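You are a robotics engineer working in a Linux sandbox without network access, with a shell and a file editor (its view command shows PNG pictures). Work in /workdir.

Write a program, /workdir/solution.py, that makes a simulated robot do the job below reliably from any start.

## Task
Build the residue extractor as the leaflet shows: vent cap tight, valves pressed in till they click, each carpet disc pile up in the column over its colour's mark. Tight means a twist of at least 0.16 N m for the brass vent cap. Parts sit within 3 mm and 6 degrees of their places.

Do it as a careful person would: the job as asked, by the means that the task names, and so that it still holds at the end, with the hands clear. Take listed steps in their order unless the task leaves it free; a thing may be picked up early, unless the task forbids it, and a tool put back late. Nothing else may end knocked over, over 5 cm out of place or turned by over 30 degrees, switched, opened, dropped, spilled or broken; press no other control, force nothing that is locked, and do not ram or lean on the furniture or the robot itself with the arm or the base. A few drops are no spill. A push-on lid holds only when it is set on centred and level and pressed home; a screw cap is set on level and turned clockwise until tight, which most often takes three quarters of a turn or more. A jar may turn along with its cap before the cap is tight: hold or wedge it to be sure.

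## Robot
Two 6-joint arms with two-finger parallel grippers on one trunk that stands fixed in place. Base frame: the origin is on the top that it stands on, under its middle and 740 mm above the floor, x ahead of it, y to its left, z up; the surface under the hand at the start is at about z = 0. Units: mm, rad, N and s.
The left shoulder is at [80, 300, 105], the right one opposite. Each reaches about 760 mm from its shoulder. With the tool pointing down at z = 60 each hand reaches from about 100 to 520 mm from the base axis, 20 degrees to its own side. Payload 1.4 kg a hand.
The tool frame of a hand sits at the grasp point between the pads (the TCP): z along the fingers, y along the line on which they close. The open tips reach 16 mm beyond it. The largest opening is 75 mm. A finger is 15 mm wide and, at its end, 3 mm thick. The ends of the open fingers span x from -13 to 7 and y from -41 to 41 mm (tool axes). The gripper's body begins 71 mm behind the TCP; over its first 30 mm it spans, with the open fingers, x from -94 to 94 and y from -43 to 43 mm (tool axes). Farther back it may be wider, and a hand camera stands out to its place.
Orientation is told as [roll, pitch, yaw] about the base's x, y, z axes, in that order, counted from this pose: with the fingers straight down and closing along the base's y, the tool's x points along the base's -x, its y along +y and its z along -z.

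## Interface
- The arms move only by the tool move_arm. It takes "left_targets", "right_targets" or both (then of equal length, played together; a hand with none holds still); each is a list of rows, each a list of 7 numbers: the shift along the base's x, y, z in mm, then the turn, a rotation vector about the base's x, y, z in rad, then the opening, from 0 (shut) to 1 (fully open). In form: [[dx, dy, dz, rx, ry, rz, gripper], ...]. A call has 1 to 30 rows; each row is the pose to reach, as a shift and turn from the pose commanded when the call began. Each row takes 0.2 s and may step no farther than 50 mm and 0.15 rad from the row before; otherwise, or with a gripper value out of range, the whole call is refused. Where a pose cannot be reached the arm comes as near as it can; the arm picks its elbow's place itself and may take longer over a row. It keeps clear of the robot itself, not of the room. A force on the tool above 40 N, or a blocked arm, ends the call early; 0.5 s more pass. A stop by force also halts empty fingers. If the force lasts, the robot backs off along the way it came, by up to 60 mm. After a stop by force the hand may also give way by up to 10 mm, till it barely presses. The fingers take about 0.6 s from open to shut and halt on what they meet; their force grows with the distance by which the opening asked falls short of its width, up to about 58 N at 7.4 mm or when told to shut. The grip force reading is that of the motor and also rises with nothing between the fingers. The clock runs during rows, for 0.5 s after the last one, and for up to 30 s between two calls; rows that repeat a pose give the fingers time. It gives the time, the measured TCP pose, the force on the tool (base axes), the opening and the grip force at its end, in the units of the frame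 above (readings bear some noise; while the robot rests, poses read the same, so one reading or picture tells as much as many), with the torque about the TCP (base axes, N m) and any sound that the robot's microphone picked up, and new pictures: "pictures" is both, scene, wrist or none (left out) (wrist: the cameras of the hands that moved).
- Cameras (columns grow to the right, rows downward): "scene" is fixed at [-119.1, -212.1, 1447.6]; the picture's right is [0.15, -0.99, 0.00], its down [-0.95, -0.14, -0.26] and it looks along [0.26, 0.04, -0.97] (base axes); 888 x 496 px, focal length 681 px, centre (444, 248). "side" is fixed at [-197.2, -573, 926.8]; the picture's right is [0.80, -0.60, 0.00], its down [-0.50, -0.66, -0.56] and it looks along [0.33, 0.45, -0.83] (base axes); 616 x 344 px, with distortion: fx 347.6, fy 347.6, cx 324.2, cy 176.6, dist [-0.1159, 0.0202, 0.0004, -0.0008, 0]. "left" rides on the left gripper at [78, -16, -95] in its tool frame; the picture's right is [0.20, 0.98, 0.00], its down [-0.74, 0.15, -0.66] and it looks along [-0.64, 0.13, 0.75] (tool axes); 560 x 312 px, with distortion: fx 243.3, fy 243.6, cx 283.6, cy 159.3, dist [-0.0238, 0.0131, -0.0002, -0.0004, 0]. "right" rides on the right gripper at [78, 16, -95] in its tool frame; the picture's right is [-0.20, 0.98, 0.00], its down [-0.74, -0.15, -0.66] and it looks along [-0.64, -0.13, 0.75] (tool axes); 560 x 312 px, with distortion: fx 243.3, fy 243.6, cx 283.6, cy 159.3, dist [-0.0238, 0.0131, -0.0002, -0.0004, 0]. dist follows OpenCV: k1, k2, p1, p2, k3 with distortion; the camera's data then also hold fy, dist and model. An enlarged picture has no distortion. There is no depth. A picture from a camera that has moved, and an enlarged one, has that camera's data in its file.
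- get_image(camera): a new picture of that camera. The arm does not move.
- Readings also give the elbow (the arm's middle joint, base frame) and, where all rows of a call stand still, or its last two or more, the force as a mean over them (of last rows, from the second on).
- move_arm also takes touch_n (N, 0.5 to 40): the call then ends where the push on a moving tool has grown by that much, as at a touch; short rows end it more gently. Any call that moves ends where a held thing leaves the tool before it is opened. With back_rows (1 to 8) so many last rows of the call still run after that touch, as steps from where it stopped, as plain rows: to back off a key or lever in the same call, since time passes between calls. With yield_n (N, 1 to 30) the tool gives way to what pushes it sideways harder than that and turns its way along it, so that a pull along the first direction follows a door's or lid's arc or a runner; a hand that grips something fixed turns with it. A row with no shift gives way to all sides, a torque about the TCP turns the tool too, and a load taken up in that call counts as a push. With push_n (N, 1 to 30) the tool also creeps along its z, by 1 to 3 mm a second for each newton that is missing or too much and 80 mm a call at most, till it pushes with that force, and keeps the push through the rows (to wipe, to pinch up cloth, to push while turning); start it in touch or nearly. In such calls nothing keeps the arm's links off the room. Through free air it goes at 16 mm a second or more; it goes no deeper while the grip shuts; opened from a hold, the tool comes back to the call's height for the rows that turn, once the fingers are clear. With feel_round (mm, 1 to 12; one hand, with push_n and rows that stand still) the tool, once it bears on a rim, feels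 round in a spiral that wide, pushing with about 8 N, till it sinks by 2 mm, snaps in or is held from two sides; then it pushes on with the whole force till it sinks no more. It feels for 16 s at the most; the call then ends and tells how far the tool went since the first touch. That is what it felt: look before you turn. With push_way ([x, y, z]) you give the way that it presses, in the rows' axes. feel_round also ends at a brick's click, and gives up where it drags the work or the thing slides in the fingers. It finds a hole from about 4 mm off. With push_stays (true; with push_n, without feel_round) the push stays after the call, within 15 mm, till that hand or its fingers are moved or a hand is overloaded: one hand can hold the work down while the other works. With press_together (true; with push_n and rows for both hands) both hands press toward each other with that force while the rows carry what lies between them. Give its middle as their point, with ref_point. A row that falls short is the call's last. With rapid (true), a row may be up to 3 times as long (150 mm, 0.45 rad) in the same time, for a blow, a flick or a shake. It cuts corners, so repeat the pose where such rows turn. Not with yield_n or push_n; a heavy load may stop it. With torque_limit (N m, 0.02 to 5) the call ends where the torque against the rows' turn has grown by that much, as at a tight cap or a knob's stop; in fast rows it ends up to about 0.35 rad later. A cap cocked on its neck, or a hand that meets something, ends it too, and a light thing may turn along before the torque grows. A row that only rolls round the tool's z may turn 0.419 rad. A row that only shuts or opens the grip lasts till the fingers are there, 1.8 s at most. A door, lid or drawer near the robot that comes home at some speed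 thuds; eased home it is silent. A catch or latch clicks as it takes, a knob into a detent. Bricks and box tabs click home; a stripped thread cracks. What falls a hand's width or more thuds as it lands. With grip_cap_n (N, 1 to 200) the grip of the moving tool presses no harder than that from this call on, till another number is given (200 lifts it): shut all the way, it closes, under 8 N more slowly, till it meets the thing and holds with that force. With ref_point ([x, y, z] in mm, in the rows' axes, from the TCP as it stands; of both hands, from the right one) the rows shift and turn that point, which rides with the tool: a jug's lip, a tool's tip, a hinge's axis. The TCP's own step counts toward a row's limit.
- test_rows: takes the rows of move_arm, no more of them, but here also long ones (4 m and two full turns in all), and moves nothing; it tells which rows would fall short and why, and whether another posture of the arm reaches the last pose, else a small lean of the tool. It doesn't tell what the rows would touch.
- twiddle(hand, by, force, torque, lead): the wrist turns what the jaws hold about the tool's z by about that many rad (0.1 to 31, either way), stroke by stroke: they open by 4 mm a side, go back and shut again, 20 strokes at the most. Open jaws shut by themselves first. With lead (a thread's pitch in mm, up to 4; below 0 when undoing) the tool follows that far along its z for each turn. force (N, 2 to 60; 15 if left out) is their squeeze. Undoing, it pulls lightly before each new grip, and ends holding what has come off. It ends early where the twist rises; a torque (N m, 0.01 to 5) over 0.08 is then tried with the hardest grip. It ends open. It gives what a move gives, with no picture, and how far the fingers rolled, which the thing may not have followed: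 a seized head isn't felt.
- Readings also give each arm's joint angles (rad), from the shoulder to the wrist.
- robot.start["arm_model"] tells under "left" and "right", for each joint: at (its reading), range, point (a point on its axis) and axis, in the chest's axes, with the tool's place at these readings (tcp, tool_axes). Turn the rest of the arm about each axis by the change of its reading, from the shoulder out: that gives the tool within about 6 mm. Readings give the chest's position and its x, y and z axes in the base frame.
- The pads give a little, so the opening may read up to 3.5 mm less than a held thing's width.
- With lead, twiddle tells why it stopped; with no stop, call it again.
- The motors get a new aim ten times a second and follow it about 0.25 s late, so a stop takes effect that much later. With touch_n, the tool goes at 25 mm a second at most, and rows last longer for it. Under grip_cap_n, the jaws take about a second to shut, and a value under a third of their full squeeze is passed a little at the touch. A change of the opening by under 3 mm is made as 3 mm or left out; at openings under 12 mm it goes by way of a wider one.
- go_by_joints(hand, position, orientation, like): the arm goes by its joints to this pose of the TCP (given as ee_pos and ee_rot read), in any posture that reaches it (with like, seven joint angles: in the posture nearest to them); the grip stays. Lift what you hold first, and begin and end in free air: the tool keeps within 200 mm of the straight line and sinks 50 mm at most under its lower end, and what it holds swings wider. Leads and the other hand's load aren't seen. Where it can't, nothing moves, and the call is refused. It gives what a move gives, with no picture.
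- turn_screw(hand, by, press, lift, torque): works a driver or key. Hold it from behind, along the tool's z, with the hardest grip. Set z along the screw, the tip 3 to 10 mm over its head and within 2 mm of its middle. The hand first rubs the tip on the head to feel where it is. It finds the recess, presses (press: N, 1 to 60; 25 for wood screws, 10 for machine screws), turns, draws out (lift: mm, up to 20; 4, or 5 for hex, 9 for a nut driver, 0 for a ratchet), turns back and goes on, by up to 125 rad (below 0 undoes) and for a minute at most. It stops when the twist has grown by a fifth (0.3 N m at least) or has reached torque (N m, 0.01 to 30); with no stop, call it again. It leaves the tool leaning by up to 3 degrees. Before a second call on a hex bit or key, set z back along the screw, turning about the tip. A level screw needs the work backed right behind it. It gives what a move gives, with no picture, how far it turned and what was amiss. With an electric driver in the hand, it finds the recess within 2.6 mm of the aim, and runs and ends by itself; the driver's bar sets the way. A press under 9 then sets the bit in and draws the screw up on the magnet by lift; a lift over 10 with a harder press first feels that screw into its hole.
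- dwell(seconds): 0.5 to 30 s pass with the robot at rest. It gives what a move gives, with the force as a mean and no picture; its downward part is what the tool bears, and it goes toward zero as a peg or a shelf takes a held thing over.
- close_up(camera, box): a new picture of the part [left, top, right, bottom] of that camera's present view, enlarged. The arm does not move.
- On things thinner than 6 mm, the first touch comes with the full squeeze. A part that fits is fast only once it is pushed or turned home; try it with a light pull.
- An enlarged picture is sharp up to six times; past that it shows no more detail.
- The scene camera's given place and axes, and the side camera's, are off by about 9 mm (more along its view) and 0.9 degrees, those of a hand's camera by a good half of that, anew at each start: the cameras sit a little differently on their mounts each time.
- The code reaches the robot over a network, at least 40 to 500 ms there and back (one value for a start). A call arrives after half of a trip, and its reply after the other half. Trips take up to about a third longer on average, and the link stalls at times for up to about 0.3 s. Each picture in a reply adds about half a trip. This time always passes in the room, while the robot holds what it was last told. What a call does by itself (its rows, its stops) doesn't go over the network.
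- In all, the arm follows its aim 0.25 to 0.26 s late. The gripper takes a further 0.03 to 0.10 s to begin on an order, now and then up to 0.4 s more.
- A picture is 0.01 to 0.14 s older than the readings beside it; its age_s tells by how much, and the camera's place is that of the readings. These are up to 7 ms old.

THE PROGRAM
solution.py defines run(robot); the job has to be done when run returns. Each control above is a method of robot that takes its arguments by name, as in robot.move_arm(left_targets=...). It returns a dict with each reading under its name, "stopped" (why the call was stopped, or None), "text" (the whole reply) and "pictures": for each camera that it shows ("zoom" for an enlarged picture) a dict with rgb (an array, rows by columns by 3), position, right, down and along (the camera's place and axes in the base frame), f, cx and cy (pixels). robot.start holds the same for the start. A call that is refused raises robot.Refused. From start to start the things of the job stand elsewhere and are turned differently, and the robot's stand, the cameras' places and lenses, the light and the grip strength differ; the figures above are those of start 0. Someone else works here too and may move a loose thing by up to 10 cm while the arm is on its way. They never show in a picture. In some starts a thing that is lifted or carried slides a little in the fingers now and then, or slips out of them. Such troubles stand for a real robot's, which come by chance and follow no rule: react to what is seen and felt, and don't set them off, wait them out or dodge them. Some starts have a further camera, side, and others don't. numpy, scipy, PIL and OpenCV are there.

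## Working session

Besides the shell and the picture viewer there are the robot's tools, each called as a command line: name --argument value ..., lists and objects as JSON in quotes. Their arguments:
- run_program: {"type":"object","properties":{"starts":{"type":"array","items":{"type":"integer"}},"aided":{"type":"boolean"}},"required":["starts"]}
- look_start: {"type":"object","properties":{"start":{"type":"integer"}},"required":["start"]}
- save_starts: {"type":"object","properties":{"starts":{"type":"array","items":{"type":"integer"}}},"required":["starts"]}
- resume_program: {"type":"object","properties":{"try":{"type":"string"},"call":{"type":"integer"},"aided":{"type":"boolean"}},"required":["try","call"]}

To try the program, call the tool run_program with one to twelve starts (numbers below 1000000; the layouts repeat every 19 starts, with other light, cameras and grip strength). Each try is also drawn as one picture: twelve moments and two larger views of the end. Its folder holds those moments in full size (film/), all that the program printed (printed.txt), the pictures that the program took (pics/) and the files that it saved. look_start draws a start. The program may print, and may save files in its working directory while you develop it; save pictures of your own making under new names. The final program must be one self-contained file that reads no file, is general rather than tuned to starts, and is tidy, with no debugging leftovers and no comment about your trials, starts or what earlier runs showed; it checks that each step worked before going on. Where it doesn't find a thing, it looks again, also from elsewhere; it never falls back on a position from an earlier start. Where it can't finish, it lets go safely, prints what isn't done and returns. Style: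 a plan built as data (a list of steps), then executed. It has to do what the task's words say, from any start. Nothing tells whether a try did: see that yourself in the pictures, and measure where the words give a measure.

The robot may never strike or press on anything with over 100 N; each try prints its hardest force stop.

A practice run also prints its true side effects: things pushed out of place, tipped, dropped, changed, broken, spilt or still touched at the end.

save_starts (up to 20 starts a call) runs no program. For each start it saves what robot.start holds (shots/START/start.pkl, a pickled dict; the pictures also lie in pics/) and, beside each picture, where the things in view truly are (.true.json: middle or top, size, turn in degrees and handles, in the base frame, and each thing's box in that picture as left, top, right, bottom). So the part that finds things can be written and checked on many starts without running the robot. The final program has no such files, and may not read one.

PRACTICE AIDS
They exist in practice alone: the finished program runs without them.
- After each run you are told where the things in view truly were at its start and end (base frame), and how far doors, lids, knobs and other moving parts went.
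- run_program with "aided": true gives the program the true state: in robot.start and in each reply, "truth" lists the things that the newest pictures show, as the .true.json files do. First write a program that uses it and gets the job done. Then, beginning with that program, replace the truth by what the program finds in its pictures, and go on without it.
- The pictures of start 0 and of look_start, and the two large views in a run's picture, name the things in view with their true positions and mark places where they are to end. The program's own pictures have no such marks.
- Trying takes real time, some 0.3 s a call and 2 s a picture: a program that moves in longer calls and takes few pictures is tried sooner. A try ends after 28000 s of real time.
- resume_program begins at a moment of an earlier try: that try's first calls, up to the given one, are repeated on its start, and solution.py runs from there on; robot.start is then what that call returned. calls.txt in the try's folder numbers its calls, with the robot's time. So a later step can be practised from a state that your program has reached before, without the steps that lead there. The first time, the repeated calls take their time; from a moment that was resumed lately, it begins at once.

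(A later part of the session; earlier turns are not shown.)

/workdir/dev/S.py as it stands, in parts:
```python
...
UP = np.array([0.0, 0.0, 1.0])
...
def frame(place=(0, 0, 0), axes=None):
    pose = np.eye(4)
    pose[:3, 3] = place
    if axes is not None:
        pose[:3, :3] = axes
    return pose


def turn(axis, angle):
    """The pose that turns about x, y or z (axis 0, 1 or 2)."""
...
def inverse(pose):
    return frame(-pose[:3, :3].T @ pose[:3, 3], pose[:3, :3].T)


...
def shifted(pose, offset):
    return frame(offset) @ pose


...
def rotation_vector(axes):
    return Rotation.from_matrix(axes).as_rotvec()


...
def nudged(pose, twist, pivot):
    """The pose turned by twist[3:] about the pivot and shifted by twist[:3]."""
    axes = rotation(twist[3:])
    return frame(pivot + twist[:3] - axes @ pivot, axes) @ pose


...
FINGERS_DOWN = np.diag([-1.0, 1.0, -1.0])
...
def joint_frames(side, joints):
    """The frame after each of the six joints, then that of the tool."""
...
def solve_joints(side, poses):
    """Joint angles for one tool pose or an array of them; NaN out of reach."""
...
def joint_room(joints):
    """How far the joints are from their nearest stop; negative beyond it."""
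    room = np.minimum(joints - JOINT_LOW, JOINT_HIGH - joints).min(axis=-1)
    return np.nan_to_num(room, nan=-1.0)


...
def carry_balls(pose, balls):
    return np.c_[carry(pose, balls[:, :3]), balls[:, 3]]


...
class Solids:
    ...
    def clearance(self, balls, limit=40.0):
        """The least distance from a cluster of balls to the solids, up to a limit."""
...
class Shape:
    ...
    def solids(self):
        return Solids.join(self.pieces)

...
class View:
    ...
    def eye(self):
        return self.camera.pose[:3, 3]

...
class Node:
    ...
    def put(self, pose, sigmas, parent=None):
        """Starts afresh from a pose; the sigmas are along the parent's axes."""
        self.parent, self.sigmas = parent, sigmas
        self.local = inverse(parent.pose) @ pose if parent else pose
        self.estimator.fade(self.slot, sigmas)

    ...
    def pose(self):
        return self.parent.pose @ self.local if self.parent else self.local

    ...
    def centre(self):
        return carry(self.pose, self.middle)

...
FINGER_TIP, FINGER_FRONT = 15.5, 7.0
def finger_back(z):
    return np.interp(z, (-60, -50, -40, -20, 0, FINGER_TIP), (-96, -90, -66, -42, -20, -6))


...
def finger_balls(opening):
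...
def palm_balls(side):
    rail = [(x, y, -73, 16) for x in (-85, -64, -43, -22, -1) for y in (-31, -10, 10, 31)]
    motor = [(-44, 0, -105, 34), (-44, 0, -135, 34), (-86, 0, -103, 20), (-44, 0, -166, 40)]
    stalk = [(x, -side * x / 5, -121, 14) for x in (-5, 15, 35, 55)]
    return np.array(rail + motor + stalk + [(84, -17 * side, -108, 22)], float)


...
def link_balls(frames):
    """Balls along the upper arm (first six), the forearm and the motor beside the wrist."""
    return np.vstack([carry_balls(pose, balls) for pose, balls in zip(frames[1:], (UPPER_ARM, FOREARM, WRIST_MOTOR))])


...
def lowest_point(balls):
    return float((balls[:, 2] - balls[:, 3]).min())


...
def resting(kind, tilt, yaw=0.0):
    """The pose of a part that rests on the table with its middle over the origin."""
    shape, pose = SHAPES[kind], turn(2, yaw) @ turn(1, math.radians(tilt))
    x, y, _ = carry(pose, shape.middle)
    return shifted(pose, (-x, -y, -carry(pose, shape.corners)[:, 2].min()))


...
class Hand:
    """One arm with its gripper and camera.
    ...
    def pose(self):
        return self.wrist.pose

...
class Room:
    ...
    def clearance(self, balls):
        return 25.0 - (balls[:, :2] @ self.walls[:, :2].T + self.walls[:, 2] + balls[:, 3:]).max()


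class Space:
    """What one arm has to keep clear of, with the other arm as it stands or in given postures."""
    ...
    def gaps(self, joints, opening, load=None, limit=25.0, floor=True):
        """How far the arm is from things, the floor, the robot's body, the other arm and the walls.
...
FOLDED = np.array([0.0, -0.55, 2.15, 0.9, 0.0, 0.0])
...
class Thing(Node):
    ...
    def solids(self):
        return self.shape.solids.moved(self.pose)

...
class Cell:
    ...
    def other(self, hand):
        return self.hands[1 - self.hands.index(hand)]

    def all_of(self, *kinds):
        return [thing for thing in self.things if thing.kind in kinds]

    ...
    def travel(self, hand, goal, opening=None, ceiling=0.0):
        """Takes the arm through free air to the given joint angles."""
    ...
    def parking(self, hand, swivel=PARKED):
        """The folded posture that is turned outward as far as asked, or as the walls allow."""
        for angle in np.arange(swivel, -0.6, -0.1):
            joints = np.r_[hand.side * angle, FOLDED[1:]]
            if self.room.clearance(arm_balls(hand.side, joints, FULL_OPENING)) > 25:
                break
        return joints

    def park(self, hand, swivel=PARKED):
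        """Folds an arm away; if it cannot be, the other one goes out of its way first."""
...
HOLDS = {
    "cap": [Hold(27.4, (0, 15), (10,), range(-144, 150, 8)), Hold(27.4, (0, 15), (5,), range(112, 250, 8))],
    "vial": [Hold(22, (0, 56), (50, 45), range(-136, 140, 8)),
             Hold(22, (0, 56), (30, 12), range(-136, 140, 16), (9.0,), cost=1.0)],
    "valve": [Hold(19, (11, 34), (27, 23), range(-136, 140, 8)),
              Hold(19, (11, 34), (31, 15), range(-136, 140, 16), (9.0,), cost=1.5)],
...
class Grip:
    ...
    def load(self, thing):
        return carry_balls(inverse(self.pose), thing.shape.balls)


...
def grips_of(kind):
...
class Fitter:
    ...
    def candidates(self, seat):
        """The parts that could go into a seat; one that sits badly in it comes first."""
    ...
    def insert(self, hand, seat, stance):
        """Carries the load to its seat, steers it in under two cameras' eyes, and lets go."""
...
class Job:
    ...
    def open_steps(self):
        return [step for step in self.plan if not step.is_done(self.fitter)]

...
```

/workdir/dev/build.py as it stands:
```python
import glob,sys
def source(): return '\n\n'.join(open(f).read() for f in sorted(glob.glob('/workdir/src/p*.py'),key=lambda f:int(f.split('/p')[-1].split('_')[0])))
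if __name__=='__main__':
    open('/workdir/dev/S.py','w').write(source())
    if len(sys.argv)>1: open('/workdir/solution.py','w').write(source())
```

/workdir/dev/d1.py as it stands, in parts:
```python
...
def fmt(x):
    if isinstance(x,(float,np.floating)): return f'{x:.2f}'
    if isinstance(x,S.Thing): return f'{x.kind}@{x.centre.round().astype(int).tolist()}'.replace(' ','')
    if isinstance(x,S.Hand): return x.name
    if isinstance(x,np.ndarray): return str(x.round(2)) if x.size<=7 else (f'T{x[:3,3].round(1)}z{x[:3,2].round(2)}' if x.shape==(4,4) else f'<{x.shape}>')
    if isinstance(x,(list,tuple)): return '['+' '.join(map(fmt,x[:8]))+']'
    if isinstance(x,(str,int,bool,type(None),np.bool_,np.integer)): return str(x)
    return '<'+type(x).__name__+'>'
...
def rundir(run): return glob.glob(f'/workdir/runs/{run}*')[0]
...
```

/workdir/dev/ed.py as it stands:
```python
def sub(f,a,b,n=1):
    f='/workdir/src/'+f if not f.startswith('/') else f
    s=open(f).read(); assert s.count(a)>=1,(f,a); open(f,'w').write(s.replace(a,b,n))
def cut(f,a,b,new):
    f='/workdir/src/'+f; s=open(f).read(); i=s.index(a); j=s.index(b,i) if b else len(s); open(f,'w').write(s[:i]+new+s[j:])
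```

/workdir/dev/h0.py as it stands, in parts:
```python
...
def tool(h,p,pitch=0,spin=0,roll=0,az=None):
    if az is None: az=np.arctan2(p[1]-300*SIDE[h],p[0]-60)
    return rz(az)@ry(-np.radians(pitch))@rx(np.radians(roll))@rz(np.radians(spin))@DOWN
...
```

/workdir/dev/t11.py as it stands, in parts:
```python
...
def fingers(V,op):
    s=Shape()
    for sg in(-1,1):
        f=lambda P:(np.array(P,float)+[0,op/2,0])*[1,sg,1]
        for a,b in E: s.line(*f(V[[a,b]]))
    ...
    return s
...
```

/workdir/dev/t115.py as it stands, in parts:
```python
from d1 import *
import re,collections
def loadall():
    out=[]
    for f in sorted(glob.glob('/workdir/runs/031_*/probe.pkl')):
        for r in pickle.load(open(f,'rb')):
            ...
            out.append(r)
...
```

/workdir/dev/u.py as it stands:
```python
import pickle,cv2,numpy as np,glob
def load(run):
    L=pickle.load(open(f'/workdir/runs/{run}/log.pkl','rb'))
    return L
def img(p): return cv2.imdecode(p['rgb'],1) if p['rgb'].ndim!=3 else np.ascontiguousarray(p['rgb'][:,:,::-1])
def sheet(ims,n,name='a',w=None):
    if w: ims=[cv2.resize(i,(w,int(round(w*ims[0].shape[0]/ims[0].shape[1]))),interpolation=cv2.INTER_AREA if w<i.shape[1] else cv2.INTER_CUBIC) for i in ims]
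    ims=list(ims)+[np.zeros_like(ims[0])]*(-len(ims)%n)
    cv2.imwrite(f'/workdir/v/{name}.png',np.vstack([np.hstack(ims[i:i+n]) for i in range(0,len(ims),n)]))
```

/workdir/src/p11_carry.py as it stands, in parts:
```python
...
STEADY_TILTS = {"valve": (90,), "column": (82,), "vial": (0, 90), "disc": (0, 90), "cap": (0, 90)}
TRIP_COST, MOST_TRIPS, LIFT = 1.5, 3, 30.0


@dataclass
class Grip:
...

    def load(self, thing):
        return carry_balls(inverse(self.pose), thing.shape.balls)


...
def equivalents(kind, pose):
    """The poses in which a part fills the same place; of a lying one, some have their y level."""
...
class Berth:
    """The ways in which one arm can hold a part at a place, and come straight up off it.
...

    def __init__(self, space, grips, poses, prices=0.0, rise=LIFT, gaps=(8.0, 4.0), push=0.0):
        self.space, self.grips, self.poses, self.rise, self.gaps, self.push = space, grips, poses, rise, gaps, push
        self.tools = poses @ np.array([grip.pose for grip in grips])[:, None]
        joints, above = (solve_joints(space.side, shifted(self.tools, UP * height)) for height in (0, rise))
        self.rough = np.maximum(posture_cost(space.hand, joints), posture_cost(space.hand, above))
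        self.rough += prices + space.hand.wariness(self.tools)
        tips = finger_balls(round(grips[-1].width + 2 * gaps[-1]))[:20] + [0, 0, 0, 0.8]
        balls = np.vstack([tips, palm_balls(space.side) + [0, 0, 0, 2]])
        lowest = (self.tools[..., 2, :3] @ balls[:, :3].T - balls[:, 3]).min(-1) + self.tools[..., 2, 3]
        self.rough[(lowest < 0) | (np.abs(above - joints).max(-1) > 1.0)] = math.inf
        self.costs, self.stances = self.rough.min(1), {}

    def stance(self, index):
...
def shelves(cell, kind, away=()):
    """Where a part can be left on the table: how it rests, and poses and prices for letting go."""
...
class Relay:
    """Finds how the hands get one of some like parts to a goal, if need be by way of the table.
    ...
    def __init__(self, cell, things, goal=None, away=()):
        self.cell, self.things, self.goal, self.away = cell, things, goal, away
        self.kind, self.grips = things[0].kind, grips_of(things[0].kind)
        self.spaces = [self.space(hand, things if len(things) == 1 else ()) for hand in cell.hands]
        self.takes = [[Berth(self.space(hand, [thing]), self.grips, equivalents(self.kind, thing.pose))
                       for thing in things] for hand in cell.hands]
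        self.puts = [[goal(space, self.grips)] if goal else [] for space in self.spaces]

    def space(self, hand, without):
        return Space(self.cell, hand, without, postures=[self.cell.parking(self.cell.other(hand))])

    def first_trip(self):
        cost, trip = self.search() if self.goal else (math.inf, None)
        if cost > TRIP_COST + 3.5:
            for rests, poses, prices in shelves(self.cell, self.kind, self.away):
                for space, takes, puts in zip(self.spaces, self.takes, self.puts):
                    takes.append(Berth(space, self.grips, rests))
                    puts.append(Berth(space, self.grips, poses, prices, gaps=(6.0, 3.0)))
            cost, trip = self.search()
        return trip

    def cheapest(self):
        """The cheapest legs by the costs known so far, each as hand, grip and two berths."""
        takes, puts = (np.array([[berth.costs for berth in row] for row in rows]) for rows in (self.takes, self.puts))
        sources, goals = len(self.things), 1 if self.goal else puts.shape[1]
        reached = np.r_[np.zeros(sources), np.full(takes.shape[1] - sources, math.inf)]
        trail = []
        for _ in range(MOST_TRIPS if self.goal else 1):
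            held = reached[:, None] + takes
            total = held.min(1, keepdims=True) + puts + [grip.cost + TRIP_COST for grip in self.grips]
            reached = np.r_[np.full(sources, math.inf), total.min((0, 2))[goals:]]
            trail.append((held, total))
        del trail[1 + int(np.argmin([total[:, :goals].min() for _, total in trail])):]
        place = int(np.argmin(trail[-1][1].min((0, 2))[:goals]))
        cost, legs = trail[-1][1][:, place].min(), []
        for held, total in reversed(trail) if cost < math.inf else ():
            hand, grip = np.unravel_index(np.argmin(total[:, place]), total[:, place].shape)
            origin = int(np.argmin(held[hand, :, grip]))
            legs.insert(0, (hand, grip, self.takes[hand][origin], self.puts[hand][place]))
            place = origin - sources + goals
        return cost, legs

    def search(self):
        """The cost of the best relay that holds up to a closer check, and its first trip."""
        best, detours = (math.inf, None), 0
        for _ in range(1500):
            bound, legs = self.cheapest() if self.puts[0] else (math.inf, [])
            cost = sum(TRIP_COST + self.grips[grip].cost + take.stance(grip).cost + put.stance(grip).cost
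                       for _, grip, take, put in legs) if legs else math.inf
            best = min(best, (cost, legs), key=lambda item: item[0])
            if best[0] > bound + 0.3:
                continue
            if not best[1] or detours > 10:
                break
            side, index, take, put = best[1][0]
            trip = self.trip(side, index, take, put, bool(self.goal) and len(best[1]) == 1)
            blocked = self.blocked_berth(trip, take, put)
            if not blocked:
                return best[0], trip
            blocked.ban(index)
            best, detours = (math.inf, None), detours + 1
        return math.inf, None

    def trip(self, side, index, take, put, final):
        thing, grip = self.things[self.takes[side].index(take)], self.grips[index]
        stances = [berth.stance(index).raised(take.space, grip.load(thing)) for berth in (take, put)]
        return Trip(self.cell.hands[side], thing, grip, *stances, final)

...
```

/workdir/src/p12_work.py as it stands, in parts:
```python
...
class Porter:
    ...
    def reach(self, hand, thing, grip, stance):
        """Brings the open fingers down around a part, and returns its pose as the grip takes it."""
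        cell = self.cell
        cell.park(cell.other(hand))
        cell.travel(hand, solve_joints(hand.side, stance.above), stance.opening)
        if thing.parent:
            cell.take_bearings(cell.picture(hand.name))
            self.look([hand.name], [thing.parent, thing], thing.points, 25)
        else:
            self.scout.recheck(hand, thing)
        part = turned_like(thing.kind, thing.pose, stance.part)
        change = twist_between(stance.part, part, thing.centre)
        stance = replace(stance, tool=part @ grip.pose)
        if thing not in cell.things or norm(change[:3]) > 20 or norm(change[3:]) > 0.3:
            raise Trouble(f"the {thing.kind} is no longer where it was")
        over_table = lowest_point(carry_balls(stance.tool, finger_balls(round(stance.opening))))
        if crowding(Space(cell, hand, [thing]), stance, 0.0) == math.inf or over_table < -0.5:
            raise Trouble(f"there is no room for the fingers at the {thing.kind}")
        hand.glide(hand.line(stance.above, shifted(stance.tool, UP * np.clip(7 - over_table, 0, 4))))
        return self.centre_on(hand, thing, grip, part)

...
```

```bash
cd /workdir/dev; cat > t123.py <<'E'
from t115 import *
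D=loadall()
for case,(run,cp,k) in enumerate((('030_start270',639,'vial'),('030_start282',1039,'disc'),('030_start280',1161,'valve'),('030_start283',932,'valve'))):
    c=pickle.load(open(f'{rundir(run)}/cp/{cp:04d}.pkl','rb')).cell; h=c.hands[1]
    t=min((t for t in c.all_of(k) if not t.parent),key=lambda t:t.centre[0]); G=grips_of(k)
    print('case',case,fmt(t),[fmt(o) for o in c.things if o is not t and norm(o.centre-t.centre)<220])
    R=[r for r in D if r['case']==case and r['side']==-1 and r['k']>0]
    R.sort(key=lambda r:r['ss'][r['k']-1])
    for r in R[:7]:
        g=G[r['idx'][0]]; fr=joint_frames(-1,solve_joints(-1,r['t']))
        balls=np.vstack([carry_balls(fr[-1],finger_balls(round(g.width+8))),carry_balls(fr[-1],palm_balls(-1)),link_balls(fr)[5:]])
        print('  ',round(math.degrees(g.lean)),'stand',round(STAND.clearance(balls)),[(fmt(o),round(o.solids.clearance(balls))) for o in c.things if o is not t and o.solids.clearance(balls,20)<8])
E
python t123.py; grep -n "PICK\|TROUBLE\|=====\|SKIP" ../runs/030_start270/out.txt | sed -n 1,60p | cut -c1-170
```

```text
case 0 vial@[132,-295,28] ['foot@[57,-301,2]', 'base@[267,-344,44]', 'column@[85,-139,12]', 'valve@[181,-144,10]', 'vial@[279,-333,48]', 'vial@[279,-294,49]', 'vial@[280,-253,50]', 'disc@[280,-160,6]', 'rack@[279,-314,48]']
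   40 stand 19 [('base@[267,-344,44]', -18), ('vial@[279,-333,48]', -13), ('vial@[279,-294,49]', -3), ('rack@[279,-314,48]', -5)]
   48 stand 21 [('base@[267,-344,44]', -31), ('vial@[279,-333,48]', -18), ('vial@[279,-294,49]', -1), ('rack@[279,-314,48]', -8)]
   40 stand 21 [('base@[267,-344,44]', -18), ('vial@[279,-333,48]', -18), ('vial@[279,-294,49]', -3), ('rack@[279,-314,48]', -5)]
   48 stand 22 [('base@[267,-344,44]', -30), ('vial@[279,-333,48]', -21), ('vial@[279,-294,49]', -3), ('rack@[279,-314,48]', -10)]
   40 stand 18 [('base@[267,-344,44]', -18), ('vial@[279,-333,48]', -14), ('vial@[279,-294,49]', 0), ('rack@[279,-314,48]', -6)]
   40 stand 20 [('base@[267,-344,44]', -18), ('vial@[279,-333,48]', -14), ('vial@[279,-294,49]', 0), ('rack@[279,-314,48]', -6)]
   40 stand 21 [('base@[267,-344,44]', -25), ('vial@[279,-333,48]', -14), ('vial@[279,-294,49]', 0), ('rack@[279,-314,48]', -6)]
case 1 disc@[123,-378,6] ['foot@[69,-300,1]', 'base@[285,-236,44]', 'cap@[300,-345,89]', 'vial@[297,-267,47]', 'disc@[164,-579,6]']
   36 stand 29 []
   36 stand 34 []
   24 stand 9 [('base@[285,-236,44]', 2), ('cap@[300,-345,89]', -3)]
   24 stand 9 [('base@[285,-236,44]', 4), ('cap@[300,-345,89]', -2)]
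   24 stand 9 [('base@[285,-236,44]', 1), ('cap@[300,-345,89]', -5)]
   32 stand 31 []
   32 stand 30 [('foot@[69,-300,1]', 7)]
case 2 valve@[133,-216,10] ['foot@[68,-301,1]', 'rack@[295,-310,46]', 'base@[284,-340,44]', 'lid@[298,-309,101]', 'column@[294,-131,33]', 'valve@[298,-289,127]', 'valve@[298,-249,127]', 'vial@[296,-329,47]', 'vial@[296,-289,46]', 'vial@[295,-249,47]']
   120 stand 23 [('base@[284,-340,44]', -5), ('lid@[298,-309,101]', -23), ('valve@[298,-289,127]', -26), ('valve@[298,-249,127]', -14), ('vial@[296,-289,46]', 5), ('vial@[295,-249,47]', 4)]
   120 stand 20 [('base@[284,-340,44]', -2), ('lid@[298,-309,101]', -26), ('valve@[298,-289,127]', -21), ('valve@[298,-249,127]', -15), ('vial@[296,-289,46]', 7), ('vial@[295,-249,47]', 7)]
   120 stand 15 [('rack@[295,-310,46]', 3), ('base@[284,-340,44]', 1), ('lid@[298,-309,101]', -20), ('valve@[298,-289,127]', -17), ('valve@[298,-329,127]', -22), ('vial@[296,-329,47]', 5), ('vial@[296,-289,46]', 5)]
   112 stand 26 [('base@[284,-340,44]', -3), ('lid@[298,-309,101]', -8), ('valve@[298,-249,127]', -10)]
   120 stand 31 [('rack@[295,-310,46]', 8), ('base@[284,-340,44]', -9), ('lid@[298,-309,101]', -25), ('valve@[298,-249,127]', -16), ('vial@[295,-249,47]', -5)]
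   120 stand 18 [('base@[284,-340,44]', 0), ('lid@[298,-309,101]', -26), ('valve@[298,-289,127]', -16), ('valve@[298,-249,127]', -18), ('vial@[296,-289,46]', 8), ('vial@[295,-249,47]', 7)]
   104 stand 20 [('base@[284,-340,44]', 4), ('lid@[298,-309,101]', 6)]
case 3 valve@[38,-127,10] ['foot@[61,-300,2]']
   96 stand 5 []
   96 stand 1 []
   96 stand -3 []
   96 stand -4 []
   104 stand 9 []
   104 stand 6 []
   104 stand 6 []
296:[251 432s] ===== set the vent cap on cpu 147.26
297:[251 432s]   PICK right cap@[488,-13,8] final lean 24 h 10 cost 0.00 0.00
343:[290 492s] ===== screw the vent cap tight cpu 150.49
407:[349 645s] ===== put the rack into the tank cpu 153.50
408:[349 645s]   PICK right rack@[382,-239,32] final lean 16 h 53 cost 0.00 0.00
420:[354 653s]   TROUBLE the rack is no longer where it was
421:[354 653s] ===== put the rack into the tank cpu 159.03
433:[361 671s]   PICK right rack@[440,-226,32] final lean 16 h 53 cost 0.00 0.00
478:[393 722s] ===== put vial 1 into the rack cpu 164.12
479:[394 722s]   PICK right vial@[125,-491,28] final lean 16 h 45 cost 0.00 0.17
524:[429 788s] ===== put vial 2 into the rack cpu 168.24
525:[451 788s]   PICK right vial@[179,-194,28] final lean 0 h 45 cost 0.00 0.61
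588:[494 868s] ===== put vial 3 into the rack cpu 174.67
589:[494 868s]   PICK right vial@[421,-596,28] final lean 16 h 45 cost 0.00 0.67
640:[539 947s] ===== put vial 4 into the rack cpu 179.95
642:[596 947s]   PICK right disc@[133,-387,6] to T[ 280. -160.    0.]z[0. 0. 1.] lean 16 h 7 cost 0.00 0.02
657:[617 1024s] ===== put vial 4 into the rack cpu 195.49
660:[639 1024s]   TROUBLE no way was found to bring a vial to its place
661:[639 1024s] ===== put vial 4 into the rack cpu 203.05
686:[677 1076s]   TROUBLE no way was found to bring a vial to its place
687:[677 1076s] ===== put vial 4 into the rack cpu 211.41
705:[707 1110s]   TROUBLE no way was found to bring a vial to its place
706:[707 1110s] ===== put vial 4 into the rack cpu 219.57
723:[737 1144s]   TROUBLE no way was found to bring a vial to its place
724:[737 1144s] ===== put vial 4 into the rack cpu 227.84
742:[767 1177s]   TROUBLE no way was found to bring a vial to its place
743:[767 1177s] ===== put vial 4 into the rack cpu 236.00
744:[767 1177s]   SKIPPING put vial 4 into the rack
759:[775 1211s]   PICK right lid@[434,-460,20] final lean 0 h 22.50 cost 0.07 0.26
798:[809 1268s] ===== set valve 1 into its port cpu 240.68
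799:[809 1268s]   PICK right valve@[450,-91,10] final lean 48 h 23 cost 0.08 1.92
844:[853 1350s] ===== set valve 2 into its port cpu 244.50
845:[879 1350s]   PICK right valve@[128,-57,10] final lean 48 h 27 cost 0.60 1.87
898:[929 1458s] ===== set valve 3 into its port cpu 256.24
899:[961 1458s]   PICK right valve@[180,-145,10] to T[ 400.  -243.     9.5]z[-0. -1.  0.] lean 104 h 23 cost 0.01 0.10
913:[982 1520s] ===== set valve 3 into its port cpu 264.77
914:[992 1520s]   PICK right valve@[394,-262,10] final lean 56 h 23 cost 0.17 1.32
959:[1033 1594s] ===== set valve 4 into its port cpu 268.68
960:[1033 1594s]   PICK right valve@[307,52,9] final lean 72 h 27 cost 0.04 2.83
1006:[1081 1678s] ===== put column 1 into its valve cpu 274.65
1007:[1081 1678s]   PICK right column@[435,110,33] final lean 32 h 60.50 cost 0.00 0.00
1081:[1142 1774s] ===== put column 2 into its valve cpu 280.24
1082:[1149 1774s]   PICK right column@[237,98,33] final lean 40 h 60.50 cost 0.00 0.72
1136:[1189 1848s] ===== put column 3 into its valve cpu 286.01
1137:[1199 1848s]   PICK right column@[84,-140,12] final lean 72 h 60.50 cost 0.00 1.32
1187:[1237 1921s] ===== put column 4 into its valve cpu 291.43
1188:[1264 1921s]   PICK right column@[169,6,12] final lean 72 h 60.50 cost 0.18 2.79
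1241:[1298 2008s] ===== put the blue disc into its column cpu 301.31
1242:[1298 2008s]   PICK right disc@[423,-685,6] final lean 24 h 10 cost 0.00 1.93
1307:[1351 2090s] ===== put the yellow disc into its column cpu 305.92
1308:[1351 2090s]   PICK right disc@[280,-161,6] final lean 24 h 10 cost 0.04 1.98
1363:[1388 2155s] ===== put the red disc into its column cpu 311.31
1364:[1388 2155s]   PICK right disc@[218,-708,6] final lean 24 h 10 cost 0.00 1.98
1417:[1431 2228s] ===== put the green disc into its column cpu 315.20
1418:[1431 2228s]   PICK right disc@[361,-455,6] final lean 24 h 10 cost 0.17 1.93
1465:[1469 2297s] ===== END cpu 319.71
```

```bash
cd /workdir/dev; python t115.py | cut -c1-150 | head -30; cat > t124.py <<'E'
from d1 import *
import sys
from scipy.optimize import minimize
run,cp,k=sys.argv[1],int(sys.argv[2]),sys.argv[3]
c=pickle.load(open(f'{rundir(run)}/cp/{cp:04d}.pkl','rb')).cell
t=min((t for t in c.all_of(k) if not t.parent),key=lambda t:t.centre[0])
hold=HOLDS[k][0]
rng=np.random.default_rng(0)
def tool_of(x,height,depth):
    spin,lean,skew=x
    pad=(max(-3,(FINGER_FRONT+finger_back(depth))/2),0,depth)
    return t.pose@frame((0,0,height))@turn(2,spin)@turn(0,skew)@turn(1,-lean)@frame(axes=FINGERS_DOWN)@inverse(frame(pad))
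for h in c.hands:
  o=c.other(h); sp=Space(c,h,[t],postures=[np.r_[o.side*1.3,FOLDED[1:]]])
  for maxskew in (0,0.26,0.52):
    def score(x,full=False):
        x=[x[0],x[1],np.clip(x[2],-maxskew,maxskew)]; T=tool_of(x,float(sys.argv[4]),12.5); out=[]
        for z in (0,15):
            q=solve_joints(h.side,shifted(T,UP*z)); r=joint_room(q)
            if r<0.04: return -100+r*10
            out.append(sp.gaps(q,hold.width+8))
        return (np.min(out,0).round(0),solve_joints(h.side,T).round(2),np.degrees(x).round(0),T[:3,2].round(2)) if full else np.min(out)
    X=[np.array([rng.uniform(0,6.3),rng.uniform(-2.2,2.2),rng.uniform(-maxskew,maxskew)]) for _ in range(1500)]
    X.sort(key=lambda x:-score(x)); res=[minimize(lambda x:-score(x),x,method='Nelder-Mead',options=dict(maxfev=120,initial_simplex=[x,*(x+np.eye(3)*.1)])) for x in X[:6]]
    res.sort(key=lambda r:r.fun)
    for r in res[:2]: print(h.name,maxskew,round(-r.fun,1),score(r.x,True))
E
timeout 500 python t124.py 030_start270 639 vial 51
```

```text
Counter({("the arm would meet the robot's body", ''): 3658, ('ok', ''): 495, ("the arm would meet the robot's body", 'lead'): 289, ('the arm would mee
case 0 -1 607 reached 46 with 6 26
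    15 ok 40 45 [-0.6  0.2 -0.8] [-0.15  0.17  2.29  1.37 -0.07  0.08]
    15 ok 40 50 [-0.6  0.2 -0.8] [-0.15  0.15  2.3   1.38 -0.07  0.08]
    15 ok 40 50 [-0.6  0.2 -0.8] [-0.15  0.16  2.29  1.39 -0.07  0.08]
    15 ok 48 45 [-0.7  0.2 -0.7] [-0.16  0.31  2.27  1.4  -0.08  0.07]
    15 ok 48 45 [-0.7  0.2 -0.7] [-0.16  0.32  2.25  1.41 -0.07  0.07]
case 0 1 90 reached 2 with 6 0
    3 robot's body 64 50 [-0.6 -0.6 -0.4] [-1.24  0.9   1.1   0.41  0.94  0.73]
    0 robot's body 64 50 [-0.6 -0.6 -0.4] [-1.24  0.91  1.1   0.4   0.94  0.73]
    -12 he other arm 56 30 [-0.4 -0.7 -0.6] [-1.3   0.82  1.29  0.23  0.63  0.51]
    -12 he other arm 64 50 [-0.5 -0.8 -0.4] [-1.28  0.74  1.44  0.01  0.72  0.43]
    -15 he other arm 56 45 [-0.4 -0.7 -0.6] [-1.3   0.8   1.26  0.28  0.63  0.51]
case 1 -1 587 reached 41 with 6 20
    15 ok 36 11.5 [-0.5  0.3 -0.8] [-0.68  0.26  2.27  1.24  0.09 -0.13]
    15 ok 36 11.5 [-0.4  0.4 -0.8] [-0.83  0.27  2.25  1.25  0.03 -0.04]
    12 robot's body 24 7 [-0.4 -0.1 -0.9] [-0.28 -0.08  2.5   1.08  0.21 -0.5 ]
    9 robot's body 24 7 [-0.4 -0.1 -0.9] [-0.28 -0.08  2.51  1.07  0.21 -0.51]
    9 robot's body 24 10 [-0.4 -0.1 -0.9] [-0.28 -0.09  2.5   1.09  0.21 -0.51]
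case 1 1 1 reached 0 with 6 0
    -60 he other arm 52 11.5 [-0.  -0.8 -0.6] [-1.46  1.14  0.71  0.39  0.09  0.07]
case 2 -1 125 reached 13 with 6 5
    9 robot's body 120 15 [-0.4  0.3 -0.9] [ 0.11 -0.01  2.51  1.07 -0.3   0.58]
    6 robot's body 120 23 [-0.4  0.3 -0.9] [ 0.12 -0.04  2.52  1.08 -0.31  0.6 ]
    6 robot's body 120 23 [-0.3  0.4 -0.8] [-0.05 -0.12  2.61  1.02 -0.45  0.34]
    6 robot's body 112 23 [-0.4 -0.  -0.9] [ 0.35 -0.01  2.45  1.15 -0.14  0.91]
    6 robot's body 120 23 [-0.5  0.1 -0.8] [ 0.26  0.1   2.42  1.16 -0.2   0.82]
case 2 1 18 reached 0 with 6 0
    -3 robot's body 88 23 [-0.1 -0.2 -1. ] [-1.33  0.98  0.82  1.13  0.16 -0.8 ]
    -6 robot's body 88 27 [-0.1 -0.2 -1. ] [-1.33  0.96  0.85  1.11  0.16 -0.81]
left 0 2.0 (array([ 2., 11.,  2., 25., 25.]), array([-1.23,  1.06,  0.75,  0.79,  0.99,  0.94]), array([218.,  62.,   0.]), array([-0.69, -0.55, -0.47]))
left 0 2.0 (array([ 2., 13.,  2., 25., 25.]), array([-1.23,  1.07,  0.72,  0.82,  0.98,  0.94]), array([218.,  61.,   0.]), array([-0.69, -0.54, -0.48]))
left 0.26 2.4 (array([ 2.,  2.,  2., 25., 25.]), array([-1.2 ,  1.08,  0.79,  0.64,  1.09,  0.59]), array([224.,  67., -15.]), array([-0.73, -0.58, -0.37]))
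left 0.26 2.4 (array([ 2.,  2.,  2., 25., 25.]), array([-1.2 ,  1.08,  0.79,  0.64,  1.09,  0.59]), array([224.,  67., -15.]), array([-0.73, -0.58, -0.37]))
left 0.52 5.8 (array([ 6., 15.,  6., 25., 25.]), array([-1.19,  1.17,  0.62,  0.72,  1.1 ,  0.33]), array([231.,  65., -30.]), array([-0.73, -0.57, -0.37]))
left 0.52 3.0 (array([ 3., 22.,  3., 20., 25.]), array([-1.31,  0.72,  1.41,  0.19,  0.7 ,  1.11]), array([218.,  54.,  27.]), array([-0.48, -0.71, -0.52]))
right 0 2.3 (array([ 2., 25.,  2., 25., 25.]), array([-0.19, -0.27,  2.41,  1.31, -0.06,  0.19]), array([338., -18.,   0.]), array([-0.29,  0.12, -0.95]))
right 0 2.3 (array([ 2., 25.,  2., 25., 25.]), array([-0.19, -0.27,  2.41,  1.31, -0.06,  0.19]), array([338., -18.,   0.]), array([-0.29,  0.12, -0.95]))
right 0.26 8.9 (array([ 9., 25.,  9., 25., 25.]), array([ 0.24, -0.37,  2.43,  1.31,  0.16,  0.4 ]), array([353.,  -9., -14.]), array([-0.19, -0.21, -0.96]))
right 0.26 8.3 (array([ 8., 25.,  8., 25., 25.]), array([ 0.28, -0.35,  2.43,  1.32,  0.18,  0.4 ]), array([356.,  -9., -15.]), array([-0.18, -0.24, -0.95]))
right 0.52 10.1 (array([10., 25., 13., 25., 25.]), array([ 0.64, -0.25,  2.44,  1.36,  0.36,  0.65]), array([  6.,  -7., -30.]), array([-0.08, -0.5 , -0.86]))
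right 0.52 9.6 (array([10., 25., 11., 25., 25.]), array([ 0.61, -0.27,  2.44,  1.35,  0.35,  0.64]), array([363.,  -6., -28.]), array([-0.08, -0.48, -0.87]))
```

```bash
cd /workdir/dev; sed -i 's/^for h in c.hands:/for h in c.hands[1:]:/' t124.py; (timeout 500 python t124.py 030_start280 1161 valve 25 > /tmp/a.txt &  timeout 500 python t124.py 030_start283 932 valve 25 > /tmp/b.txt; wait); cat /tmp/a.txt /tmp/b.txt;  timeout 500 python t124.py 030_start282 1039 disc 10
```

```text
right 0 -0.3 (array([10., -0., -0., 25., 25.]), array([0.72, 0.02, 2.37, 1.24, 0.11, 1.31]), array([208., -92.,   0.]), array([-0.28, -0.39, -0.88]))
right 0 -0.3 (array([10., -0., -0., 25., 25.]), array([0.72, 0.02, 2.37, 1.24, 0.11, 1.31]), array([208., -92.,   0.]), array([-0.28, -0.39, -0.88]))
right 0.26 3.6 (array([ 4.,  4.,  4., 25., 25.]), array([ 0.5 , -0.16,  2.48,  1.09, -0.08,  0.79]), array([ 188., -103.,   15.]), array([-0.28, -0.06, -0.96]))
right 0.26 3.6 (array([ 4.,  4.,  4., 25., 25.]), array([ 0.5 , -0.16,  2.48,  1.09, -0.08,  0.79]), array([ 188., -103.,   15.]), array([-0.28, -0.06, -0.96]))
right 0.52 6.0 (array([11.,  6.,  6., 25., 25.]), array([ 0.55, -0.28,  2.53,  1.04, -0.1 ,  0.57]), array([ 180., -100.,   30.]), array([-0.18,  0.  , -0.98]))
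right 0.52 6.0 (array([11.,  6.,  6., 25., 25.]), array([ 0.55, -0.28,  2.53,  1.04, -0.1 ,  0.57]), array([ 180., -100.,   30.]), array([-0.18,  0.  , -0.98]))
right 0 4.5 (array([ 4.,  5.,  4., 25., 25.]), array([ 1.64, -0.21,  2.42,  0.82, -0.08, -0.1 ]), array([ 4., 97.,  0.]), array([-0.09,  0.1 , -0.99]))
right 0 4.5 (array([ 4.,  5.,  4., 25., 25.]), array([ 1.64, -0.21,  2.42,  0.82, -0.08, -0.1 ]), array([ 4., 97.,  0.]), array([-0.09,  0.1 , -0.99]))
right 0.26 5.4 (array([ 5.,  5.,  7., 25., 25.]), array([ 1.69, -0.28,  2.47,  0.78,  0.02,  0.11]), array([  0., 100.,  10.]), array([-0.  ,  0.17, -0.99]))
right 0.26 5.4 (array([ 5.,  5.,  6., 25., 25.]), array([ 1.69, -0.28,  2.47,  0.78,  0.02,  0.1 ]), array([360., 100.,   9.]), array([-0.  ,  0.17, -0.98]))
right 0.52 5.4 (array([ 5.,  5.,  6., 25., 25.]), array([ 1.69, -0.28,  2.47,  0.78,  0.02,  0.11]), array([360., 100.,  10.]), array([-0.  ,  0.17, -0.98]))
right 0.52 5.3 (array([ 8.,  5.,  5., 25., 25.]), array([ 1.68, -0.3 ,  2.48,  0.79,  0.08,  0.44]), array([  0., 102.,  30.]), array([ 0.06,  0.18, -0.98]))
right 0 4.5 (array([11.,  4.,  4., 25., 25.]), array([-0.8 ,  0.23,  2.28,  1.2 ,  0.04, -0.06]), array([318., -33.,   0.]), array([-0.4 ,  0.36, -0.84]))
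right 0 4.5 (array([11.,  4.,  4., 25., 25.]), array([-0.8 ,  0.23,  2.28,  1.2 ,  0.04, -0.06]), array([318., -33.,   0.]), array([-0.4 ,  0.36, -0.84]))
right 0.26 4.8 (array([ 9.,  5.,  5., 25., 25.]), array([-0.41, -0.14,  2.5 ,  1.09,  0.14, -0.54]), array([  8., -19.,   2.]), array([-0.33, -0.01, -0.95]))
right 0.26 4.8 (array([ 9.,  5.,  5., 25., 25.]), array([-0.41, -0.14,  2.5 ,  1.09,  0.14, -0.54]), array([368., -19.,   2.]), array([-0.33, -0.01, -0.94]))
right 0.52 4.8 (array([ 9.,  5.,  5., 25., 25.]), array([-0.41, -0.14,  2.5 ,  1.09,  0.14, -0.54]), array([368., -19.,   2.]), array([-0.33, -0.01, -0.94]))
right 0.52 4.8 (array([ 9.,  5.,  5., 25., 25.]), array([-0.41, -0.14,  2.5 ,  1.09,  0.14, -0.54]), array([368., -19.,   2.]), array([-0.33, -0.01, -0.95]))
```

```bash
cd /workdir/dev; python - <<'E'
from ed import sub, cut
sub('p11_carry.py','''TRIP_COST, MOST_TRIPS, LIFT = 1.5, 3, 30.0
''','''TRIP_COST, MOST_TRIPS, LIFT = 1.5, 3, 30.0
SKEWS = (0.25, -0.25, 0.48, -0.48)
''')
sub('p11_carry.py','''    def load(self, thing):
''','''    def askew(self, angle):
        """The tool's pose with the pads at an angle to the part's axis; the part turns as they shut."""
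        return nudged(self.pose, np.array([0, 0, 0, angle, 0, 0]), np.array(self.point)) if angle else self.pose

    def load(self, thing):
''')
sub('p11_carry.py','''    def __init__(self, space, grips, poses, prices=0.0, rise=LIFT, gaps=(8.0, 4.0), push=0.0):
        self.space, self.grips, self.poses, self.rise, self.gaps, self.push = space, grips, poses, rise, gaps, push
        self.tools = poses @ np.array([grip.pose for grip in grips])[:, None]
''','''    def __init__(self, space, grips, poses, prices=0.0, rise=LIFT, gaps=(8.0, 4.0), push=0.0, skew=0.0):
        self.space, self.grips, self.poses, self.rise, self.push = space, grips, poses, rise, push
        self.gaps = np.add(gaps, 10 * abs(skew))
        self.tools = poses @ np.array([grip.askew(skew) for grip in grips])[:, None]
''')
cut('p11_carry.py','''        self.cell, self.things, self.goal, self.away = cell, things, goal, away''','''    def cheapest(self):''','''        self.cell, self.things, self.goal, self.away = cell, things, goal, away
        self.kind, self.grips = things[0].kind, grips_of(things[0].kind)
        self.spaces = [self.space(hand, things if len(things) == 1 else ()) for hand in cell.hands]
        self.puts = [[goal(space, self.grips)] if goal else [] for space in self.spaces]
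        self.sources, self.takes = [], [[], []]
        self.add_sources(0.0)

    def space(self, hand, without):
        return Space(self.cell, hand, without, postures=[self.cell.parking(self.cell.other(hand))])

    def add_sources(self, skew):
        for thing in self.things:
            self.sources.insert(0, thing)
            for hand, takes in zip(self.cell.hands, self.takes):
                takes.insert(0, Berth(self.space(hand, [thing]), self.grips, equivalents(self.kind, thing.pose),
                                      4 * abs(skew), skew=skew))

    def first_trip(self):
        """Tries the direct ways, then those by the table, then, in a tight place, taking a slender part askew."""
        cost, trip = self.search() if self.goal else (math.inf, None)
        if cost > TRIP_COST + 3.5:
            for rests, poses, prices in shelves(self.cell, self.kind, self.away):
                for space, takes, puts in zip(self.spaces, self.takes, self.puts):
                    takes.append(Berth(space, self.grips, rests))
                    puts.append(Berth(space, self.grips, poses, prices, gaps=(6.0, 3.0)))
            cost, trip = self.search()
        if (not trip or trip.take.cost > 2.2) and self.kind in ("vial", "valve", "column") and not self.things[0].parent:
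            for skew in SKEWS:
                self.add_sources(skew)
            cost, trip = self.search()
        return trip

''')
sub('p11_carry.py','sources, goals = len(self.things), 1','sources, goals = len(self.sources), 1')
sub('p11_carry.py','for _ in range(1500):','for _ in range(5000):')
sub('p11_carry.py','thing, grip = self.things[self.takes[side].index(take)]','thing, grip = self.sources[self.takes[side].index(take)]')
sub('p12_work.py','''        cell = self.cell
        cell.park(cell.other(hand))
        cell.travel(hand, solve_joints(hand.side, stance.above), stance.opening)
''','''        cell, grip = self.cell, replace(grip, pose=inverse(stance.part) @ stance.tool)
        cell.park(cell.other(hand))
        cell.travel(hand, solve_joints(hand.side, stance.above), stance.opening)
''')
E
python build.py; cat > t125.py <<'E'
from d1 import *
import sys
from multiprocessing import Pool
N=[0]
def obj(h,path,op): N[0]+=1; return 0.
S.Hand.objection=obj
def job(a):
    run,cp=a
    J=pickle.load(open(f'{rundir(run)}/cp/{cp:04d}.pkl','rb')); c=J.cell; F=J.fitter
    for h in c.hands: h.mishaps=[]
    st=J.open_steps()[0]; things=F.candidates(st.seat); things=[min(things,key=lambda t:t.centre[0])]; t0=time.process_time(); N[0]=0
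    tr=Relay(c,things,partial(F.berth_at,st.seat)).first_trip()
    if not tr: return f'{run} {st.title} none {time.process_time()-t0:.0f}'
    sp=Space(c,tr.hand,[tr.thing],postures=[c.parking(c.other(tr.hand))]); q=solve_joints(tr.hand.side,tr.take.tool)
    sk=np.degrees(rotation_vector((inverse(tr.take.part)@tr.take.tool@inverse(tr.grip.pose))[:3,:3])).round()
    return f'{run} {st.title} {fmt(tr.thing)} {tr.hand.name} final {tr.final} lean {math.degrees(tr.grip.lean):.0f} h {tr.grip.point[2]} skew {sk} cost {tr.take.cost:.1f} {tr.put.cost:.1f} q {q.round(2)} gaps {sp.gaps(q,tr.take.opening).round()} {sp.gaps(solve_joints(tr.hand.side,tr.take.above),tr.take.opening).round()} op {tr.take.opening} tests {N[0]} cpu {time.process_time()-t0:.0f}'
if __name__=='__main__':
    for r in Pool(2).imap(job,[('030_start270',639),('030_start282',1039),('030_start280',1161),('030_start283',932)]): print(r,flush=True)
E
python t125.py
```

```text
030_start270 put vial 4 into the rack vial@[132,-295,28] right final True lean 0 h 45 skew [-28.   0.   0.] cost 2.6 0.7 q [ 0.65 -0.36  2.5   1.31  0.38  0.7 ] gaps [ 9. 25.  6. 25. 25.] [12. 25. 12. 25. 25.] op 47.6 tests 36 cpu 12
030_start282 put the red disc into its column disc@[123,-378,6] right final True lean 40 h 10 skew [-0.  0.  0.] cost 0.7 3.1 q [-0.67  0.36  2.23  1.25  0.09 -0.11] gaps [13. -3. 12. 25. 25.] [25. 25. 11. 25. 25.] op 35.5 tests 18 cpu 10
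030_start280 set valve 4 into its port valve@[133,-216,10] left final False lean 88 h 23 skew [14.  0. -0.] cost 1.3 0.0 q [-1.32  0.94  0.9   1.1   0.15 -1.04] gaps [17.  1. 10. 25. 25.] [21. 25.  7. 25. 25.] op 40.0 tests 68 cpu 9
030_start283 set valve 4 into its port valve@[38,-127,10] right final False lean 96 h 23 skew [-0.  0.  0.] cost 0.7 0.1 q [ 1.48 -0.14  2.39  0.87 -0.28 -0.25] gaps [ 5.  1.  6. 25. 25.] [12. 25. 19. 25. 25.] op 35.0 tests 11 cpu 8
```

```bash
cd /workdir/dev; python - <<'E'
from d1 import *
B=finger_balls(28); print(len(B)); print(B[::2].round(1))
for k in ('disc','vial','valve','cap','column'):
  pose=resting(k,90 if k=='valve' else 0)
  bad=[]
  for g in grips_of(k):
    for p in equivalents(k,pose)[:1]:
      T=p@g.pose; b=carry_balls(T,finger_balls(round(g.width+8))); low=b[:,2]-b[:,3]
      if low[:20].min()>0.8 and low.min()<0 and lowest_point(carry_balls(T,palm_balls(-1)))>2: bad.append((round(math.degrees(g.lean)),g.point[2],low.argmin(),low.min().round(1)))
  print(k,bad)
E
```

```text
102
[[ -5.8 -15.5  14.    1.5]
 [ -2.1 -15.5  14.    1.5]
 [  1.7 -15.5  14.    1.5]
 [  5.5 -15.5  14.    1.5]
 [ -8.3 -15.8  11.    1.8]
 [ -3.8 -15.8  11.    1.8]
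 [  0.7 -15.8  11.    1.8]
 [  5.2 -15.8  11.    1.8]
 [-11.1 -16.1   7.5   2.1]
 [ -7.1 -16.1   7.5   2.1]
 [ -3.1 -16.1   7.5   2.1]
 [  0.9 -16.1   7.5   2.1]
 [  4.9 -16.1   7.5   2.1]
 [-14.4 -16.5   3.5   2.5]
 [ -9.6 -16.5   3.5   2.5]
 [ -4.9 -16.5   3.5   2.5]
 [ -0.2 -16.5   3.5   2.5]
 [  4.5 -16.5   3.5   2.5]
 [-18.2 -16.9  -1.    2.9]
 [-12.6 -16.9  -1.    2.9]
 [ -7.  -16.9  -1.    2.9]
 [ -1.5 -16.9  -1.    2.9]
 [  4.1 -16.9  -1.    2.9]
 [-23.3 -17.3  -6.    3.3]
 [-16.5 -17.3  -6.    3.3]
 [ -9.8 -17.3  -6.    3.3]
 [ -3.1 -17.3  -6.    3.3]
 [  3.7 -17.3  -6.    3.3]
 [-29.4 -17.8 -12.    3.8]
 [-21.2 -17.8 -12.    3.8]
 [-13.1 -17.8 -12.    3.8]
 [ -5.  -17.8 -12.    3.8]
 [  3.1 -17.8 -12.    3.8]
 [-35.6 -19.3 -19.    5.3]
 [-26.3 -19.3 -19.    5.3]
 [-17.  -19.3 -19.    5.3]
 [ -7.6 -19.3 -19.    5.3]
 [  1.7 -19.3 -19.    5.3]
 [-44.5 -21.1 -28.    7.1]
 [-29.7 -21.1 -28.    7.1]
 [-14.9 -21.1 -28.    7.1]
 [ -0.1 -21.1 -28.    7.1]
 [-54.4 -23.2 -38.    9.2]
 [-37.  -23.2 -38.    9.2]
 [-19.6 -23.2 -38.    9.2]
 [ -2.2 -23.2 -38.    9.2]
 [-78.4 -25.6 -50.   11.6]
 [-60.  -25.6 -50.   11.6]
 [-41.5 -25.6 -50.   11.6]
 [-23.  -25.6 -50.   11.6]
 [ -4.6 -25.6 -50.   11.6]]
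disc [(40, 10, np.int64(92), np.float64(-3.1)), (40, 10, np.int64(92), np.float64(-4.0)), (40, 7, np.int64(92), np.float64(-6.1)), (44, 11.5, np.int64(92), np.float64(-4.7))]
vial [(40, 12, np.int64(92), np.float64(-3.2))]
valve [(128, 27, np.int64(92), np.float64(-0.6)), (128, 27, np.int64(92), np.float64(-2.4)), (128, 23, np.int64(92), np.float64(-0.6)), (128, 23, np.int64(92), np.float64(-2.4))]
cap [(40, 10, np.int64(92), np.float64(-3.6)), (40, 10, np.int64(92), np.float64(-5.2))]
column []
```

```bash
cd /workdir/dev; python - <<'E'
from ed import sub, cut
sub('p11_carry.py','''        tips = finger_balls(round(grips[-1].width + 2 * gaps[-1]))[:20] + [0, 0, 0, 0.8]
        balls = np.vstack([tips, palm_balls(space.side) + [0, 0, 0, 2]])
''','''        fingers = finger_balls(round(grips[-1].width + 2 * gaps[-1])) + [0, 0, 0, 0.8]
        balls = np.vstack([fingers[:20], fingers[fingers[:, 0] < -70], palm_balls(space.side) + [0, 0, 0, 2]])
''')
E
python build.py; python t125.py; grep -n "PICK\|TROUBLE\|=====\|SKIP" ../runs/030_start269/out.txt | cut -c1-150 | sed -n 1,75p
```

```text
030_start270 put vial 4 into the rack vial@[132,-295,28] right final True lean 0 h 45 skew [-28.   0.   0.] cost 2.6 0.7 q [ 0.65 -0.36  2.5   1.31  0.38  0.7 ] gaps [ 9. 25.  6. 25. 25.] [12. 25. 12. 25. 25.] op 47.6 tests 36 cpu 12
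030_start282 put the red disc into its column disc@[123,-378,6] right final True lean 32 h 10 skew [-0. -0. -0.] cost 2.2 2.8 q [-0.83  0.22  2.28  1.2   0.02 -0.04] gaps [10.  5.  6. 25. 25.] [25. 25.  2. 25. 25.] op 35.5 tests 15 cpu 11
030_start280 set valve 4 into its port valve@[133,-216,10] left final False lean 88 h 23 skew [14.  0. -0.] cost 1.3 0.0 q [-1.32  0.94  0.9   1.1   0.15 -1.04] gaps [17.  1. 10. 25. 25.] [21. 25.  7. 25. 25.] op 40.0 tests 68 cpu 8
030_start283 set valve 4 into its port valve@[38,-127,10] right final False lean 96 h 23 skew [-0.  0.  0.] cost 0.7 0.1 q [ 1.48 -0.14  2.39  0.87 -0.28 -0.25] gaps [ 5.  1.  6. 25. 25.] [12. 25. 19. 25. 25.] op 35.0 tests 11 cpu 7
243:[165 317s] ===== set the vent cap on cpu 91.47
244:[165 317s]   PICK left cap@[491,199,8] final lean 40 h 10 cost 0.08 0.80
308:[219 389s]   TROUBLE the left arm cannot keep to a straight line
309:[219 389s] ===== set the vent cap on cpu 96.87
325:[228 405s] ===== screw the vent cap tight cpu 97.47
389:[289 548s] ===== put the rack into the tank cpu 100.36
390:[289 548s]   PICK right rack@[375,-39,32] final lean 16 h 53 cost 0.04 0.05
456:[333 611s] ===== put vial 1 into the rack cpu 107.84
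486:[356 649s]   PICK right vial@[494,-458,28] final lean 16 h 50 cost 0.00 0.24
537:[396 712s] ===== put vial 2 into the rack cpu 123.35
538:[396 712s]   PICK right vial@[497,-506,28] final lean 16 h 45 cost 0.00 0.25
590:[441 784s] ===== put vial 3 into the rack cpu 127.44
591:[445 784s]   PICK right vial@[114,-149,28] final lean 16 h 45 cost 0.02 0.31
641:[481 847s] ===== put vial 4 into the rack cpu 133.82
642:[481 847s]   PICK right vial@[438,-131,28] final lean 16 h 45 cost 0.00 0.32
675:[505 889s]   TROUBLE the rack was not seen under the vial
676:[505 889s] ===== put vial 4 into the rack cpu 137.90
1030:[842 1498s]   TROUBLE no rack was found
1031:[842 1498s] ===== put the rack into the tank cpu 305.08
1180:[984 1745s]   TROUBLE no rack was found
1181:[984 1745s] ===== put the rack into the tank cpu 381.58
1356:[1148 2026s]   TROUBLE no rack was found
1357:[1148 2026s] ===== put the rack into the tank cpu 456.26
1510:[1299 2303s]   TROUBLE no rack was found
1511:[1299 2303s] ===== put the rack into the tank cpu 532.52
1590:[1369 2428s]   TROUBLE the right arm did not get where it was sent
1591:[1369 2428s] ===== put the rack into the tank cpu 567.67
1592:[1369 2428s]   SKIPPING put the rack into the tank
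1596:[1373 2437s]   PICK right lid@[417,-297,20] final lean 8 h 22.50 cost 0.12 0.06
1638:[1410 2492s] ===== set valve 1 into its port cpu 572.26
1639:[1410 2492s]   PICK left valve@[277,61,10] final lean 80 h 27 cost 0.66 2.05
1688:[1455 2562s] ===== press valve 1 in till it clicks cpu 576.56
1699:[1472 2590s] ===== set valve 2 into its port cpu 577.58
1700:[1476 2590s]   PICK left valve@[449,-19,9] final lean 88 h 27 cost 0.69 2.58
1740:[1527 2676s] ===== set valve 3 into its port cpu 582.92
1741:[1537 2676s]   PICK left valve@[310,251,10] final lean 72 h 23 cost 0.05 3.38
1812:[1597 2765s] ===== set valve 4 into its port cpu 590.21
1813:[1796 2765s]   PICK left valve@[134,198,10] to T[  77.  -120.     9.5]z[-1.  0.  0.] lean 104 h 27 cost 1.50 0.13
1827:[1818 2869s] ===== set valve 4 into its port cpu 601.62
1828:[1825 2869s]   PICK right valve@[58,-119,10] final lean 56 h 23 cost 0.59 1.03
1866:[1870 2954s] ===== put column 1 into its valve cpu 608.12
1867:[1870 2954s]   PICK right column@[449,64,33] final lean 32 h 60.50 cost 0.01 0.00
1924:[1919 3027s] ===== put column 2 into its valve cpu 612.81
1925:[1963 3027s]   PICK left column@[83,-4,33] final lean 32 h 60.50 cost 0.07 0.06
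1984:[2004 3106s] ===== put column 3 into its valve cpu 618.47
1985:[2005 3106s]   PICK left column@[213,114,34] final lean 40 h 60.50 cost 0.00 0.06
2042:[2050 3178s] ===== put column 4 into its valve cpu 623.98
2043:[2050 3178s]   PICK right column@[234,275,33] final lean 40 h 60.50 cost 0.04 0.19
2095:[2096 3253s] ===== put the blue disc into its column cpu 629.31
2239:[2334 3510s]   PICK right disc@[399,-454,7] to T[194.1  40.   11.6]z[ 0.98  0.   -0.17] lean 136 h 4.50 cost 0.15 1.85
2253:[2352 3585s] ===== put the blue disc into its column cpu 728.45
```

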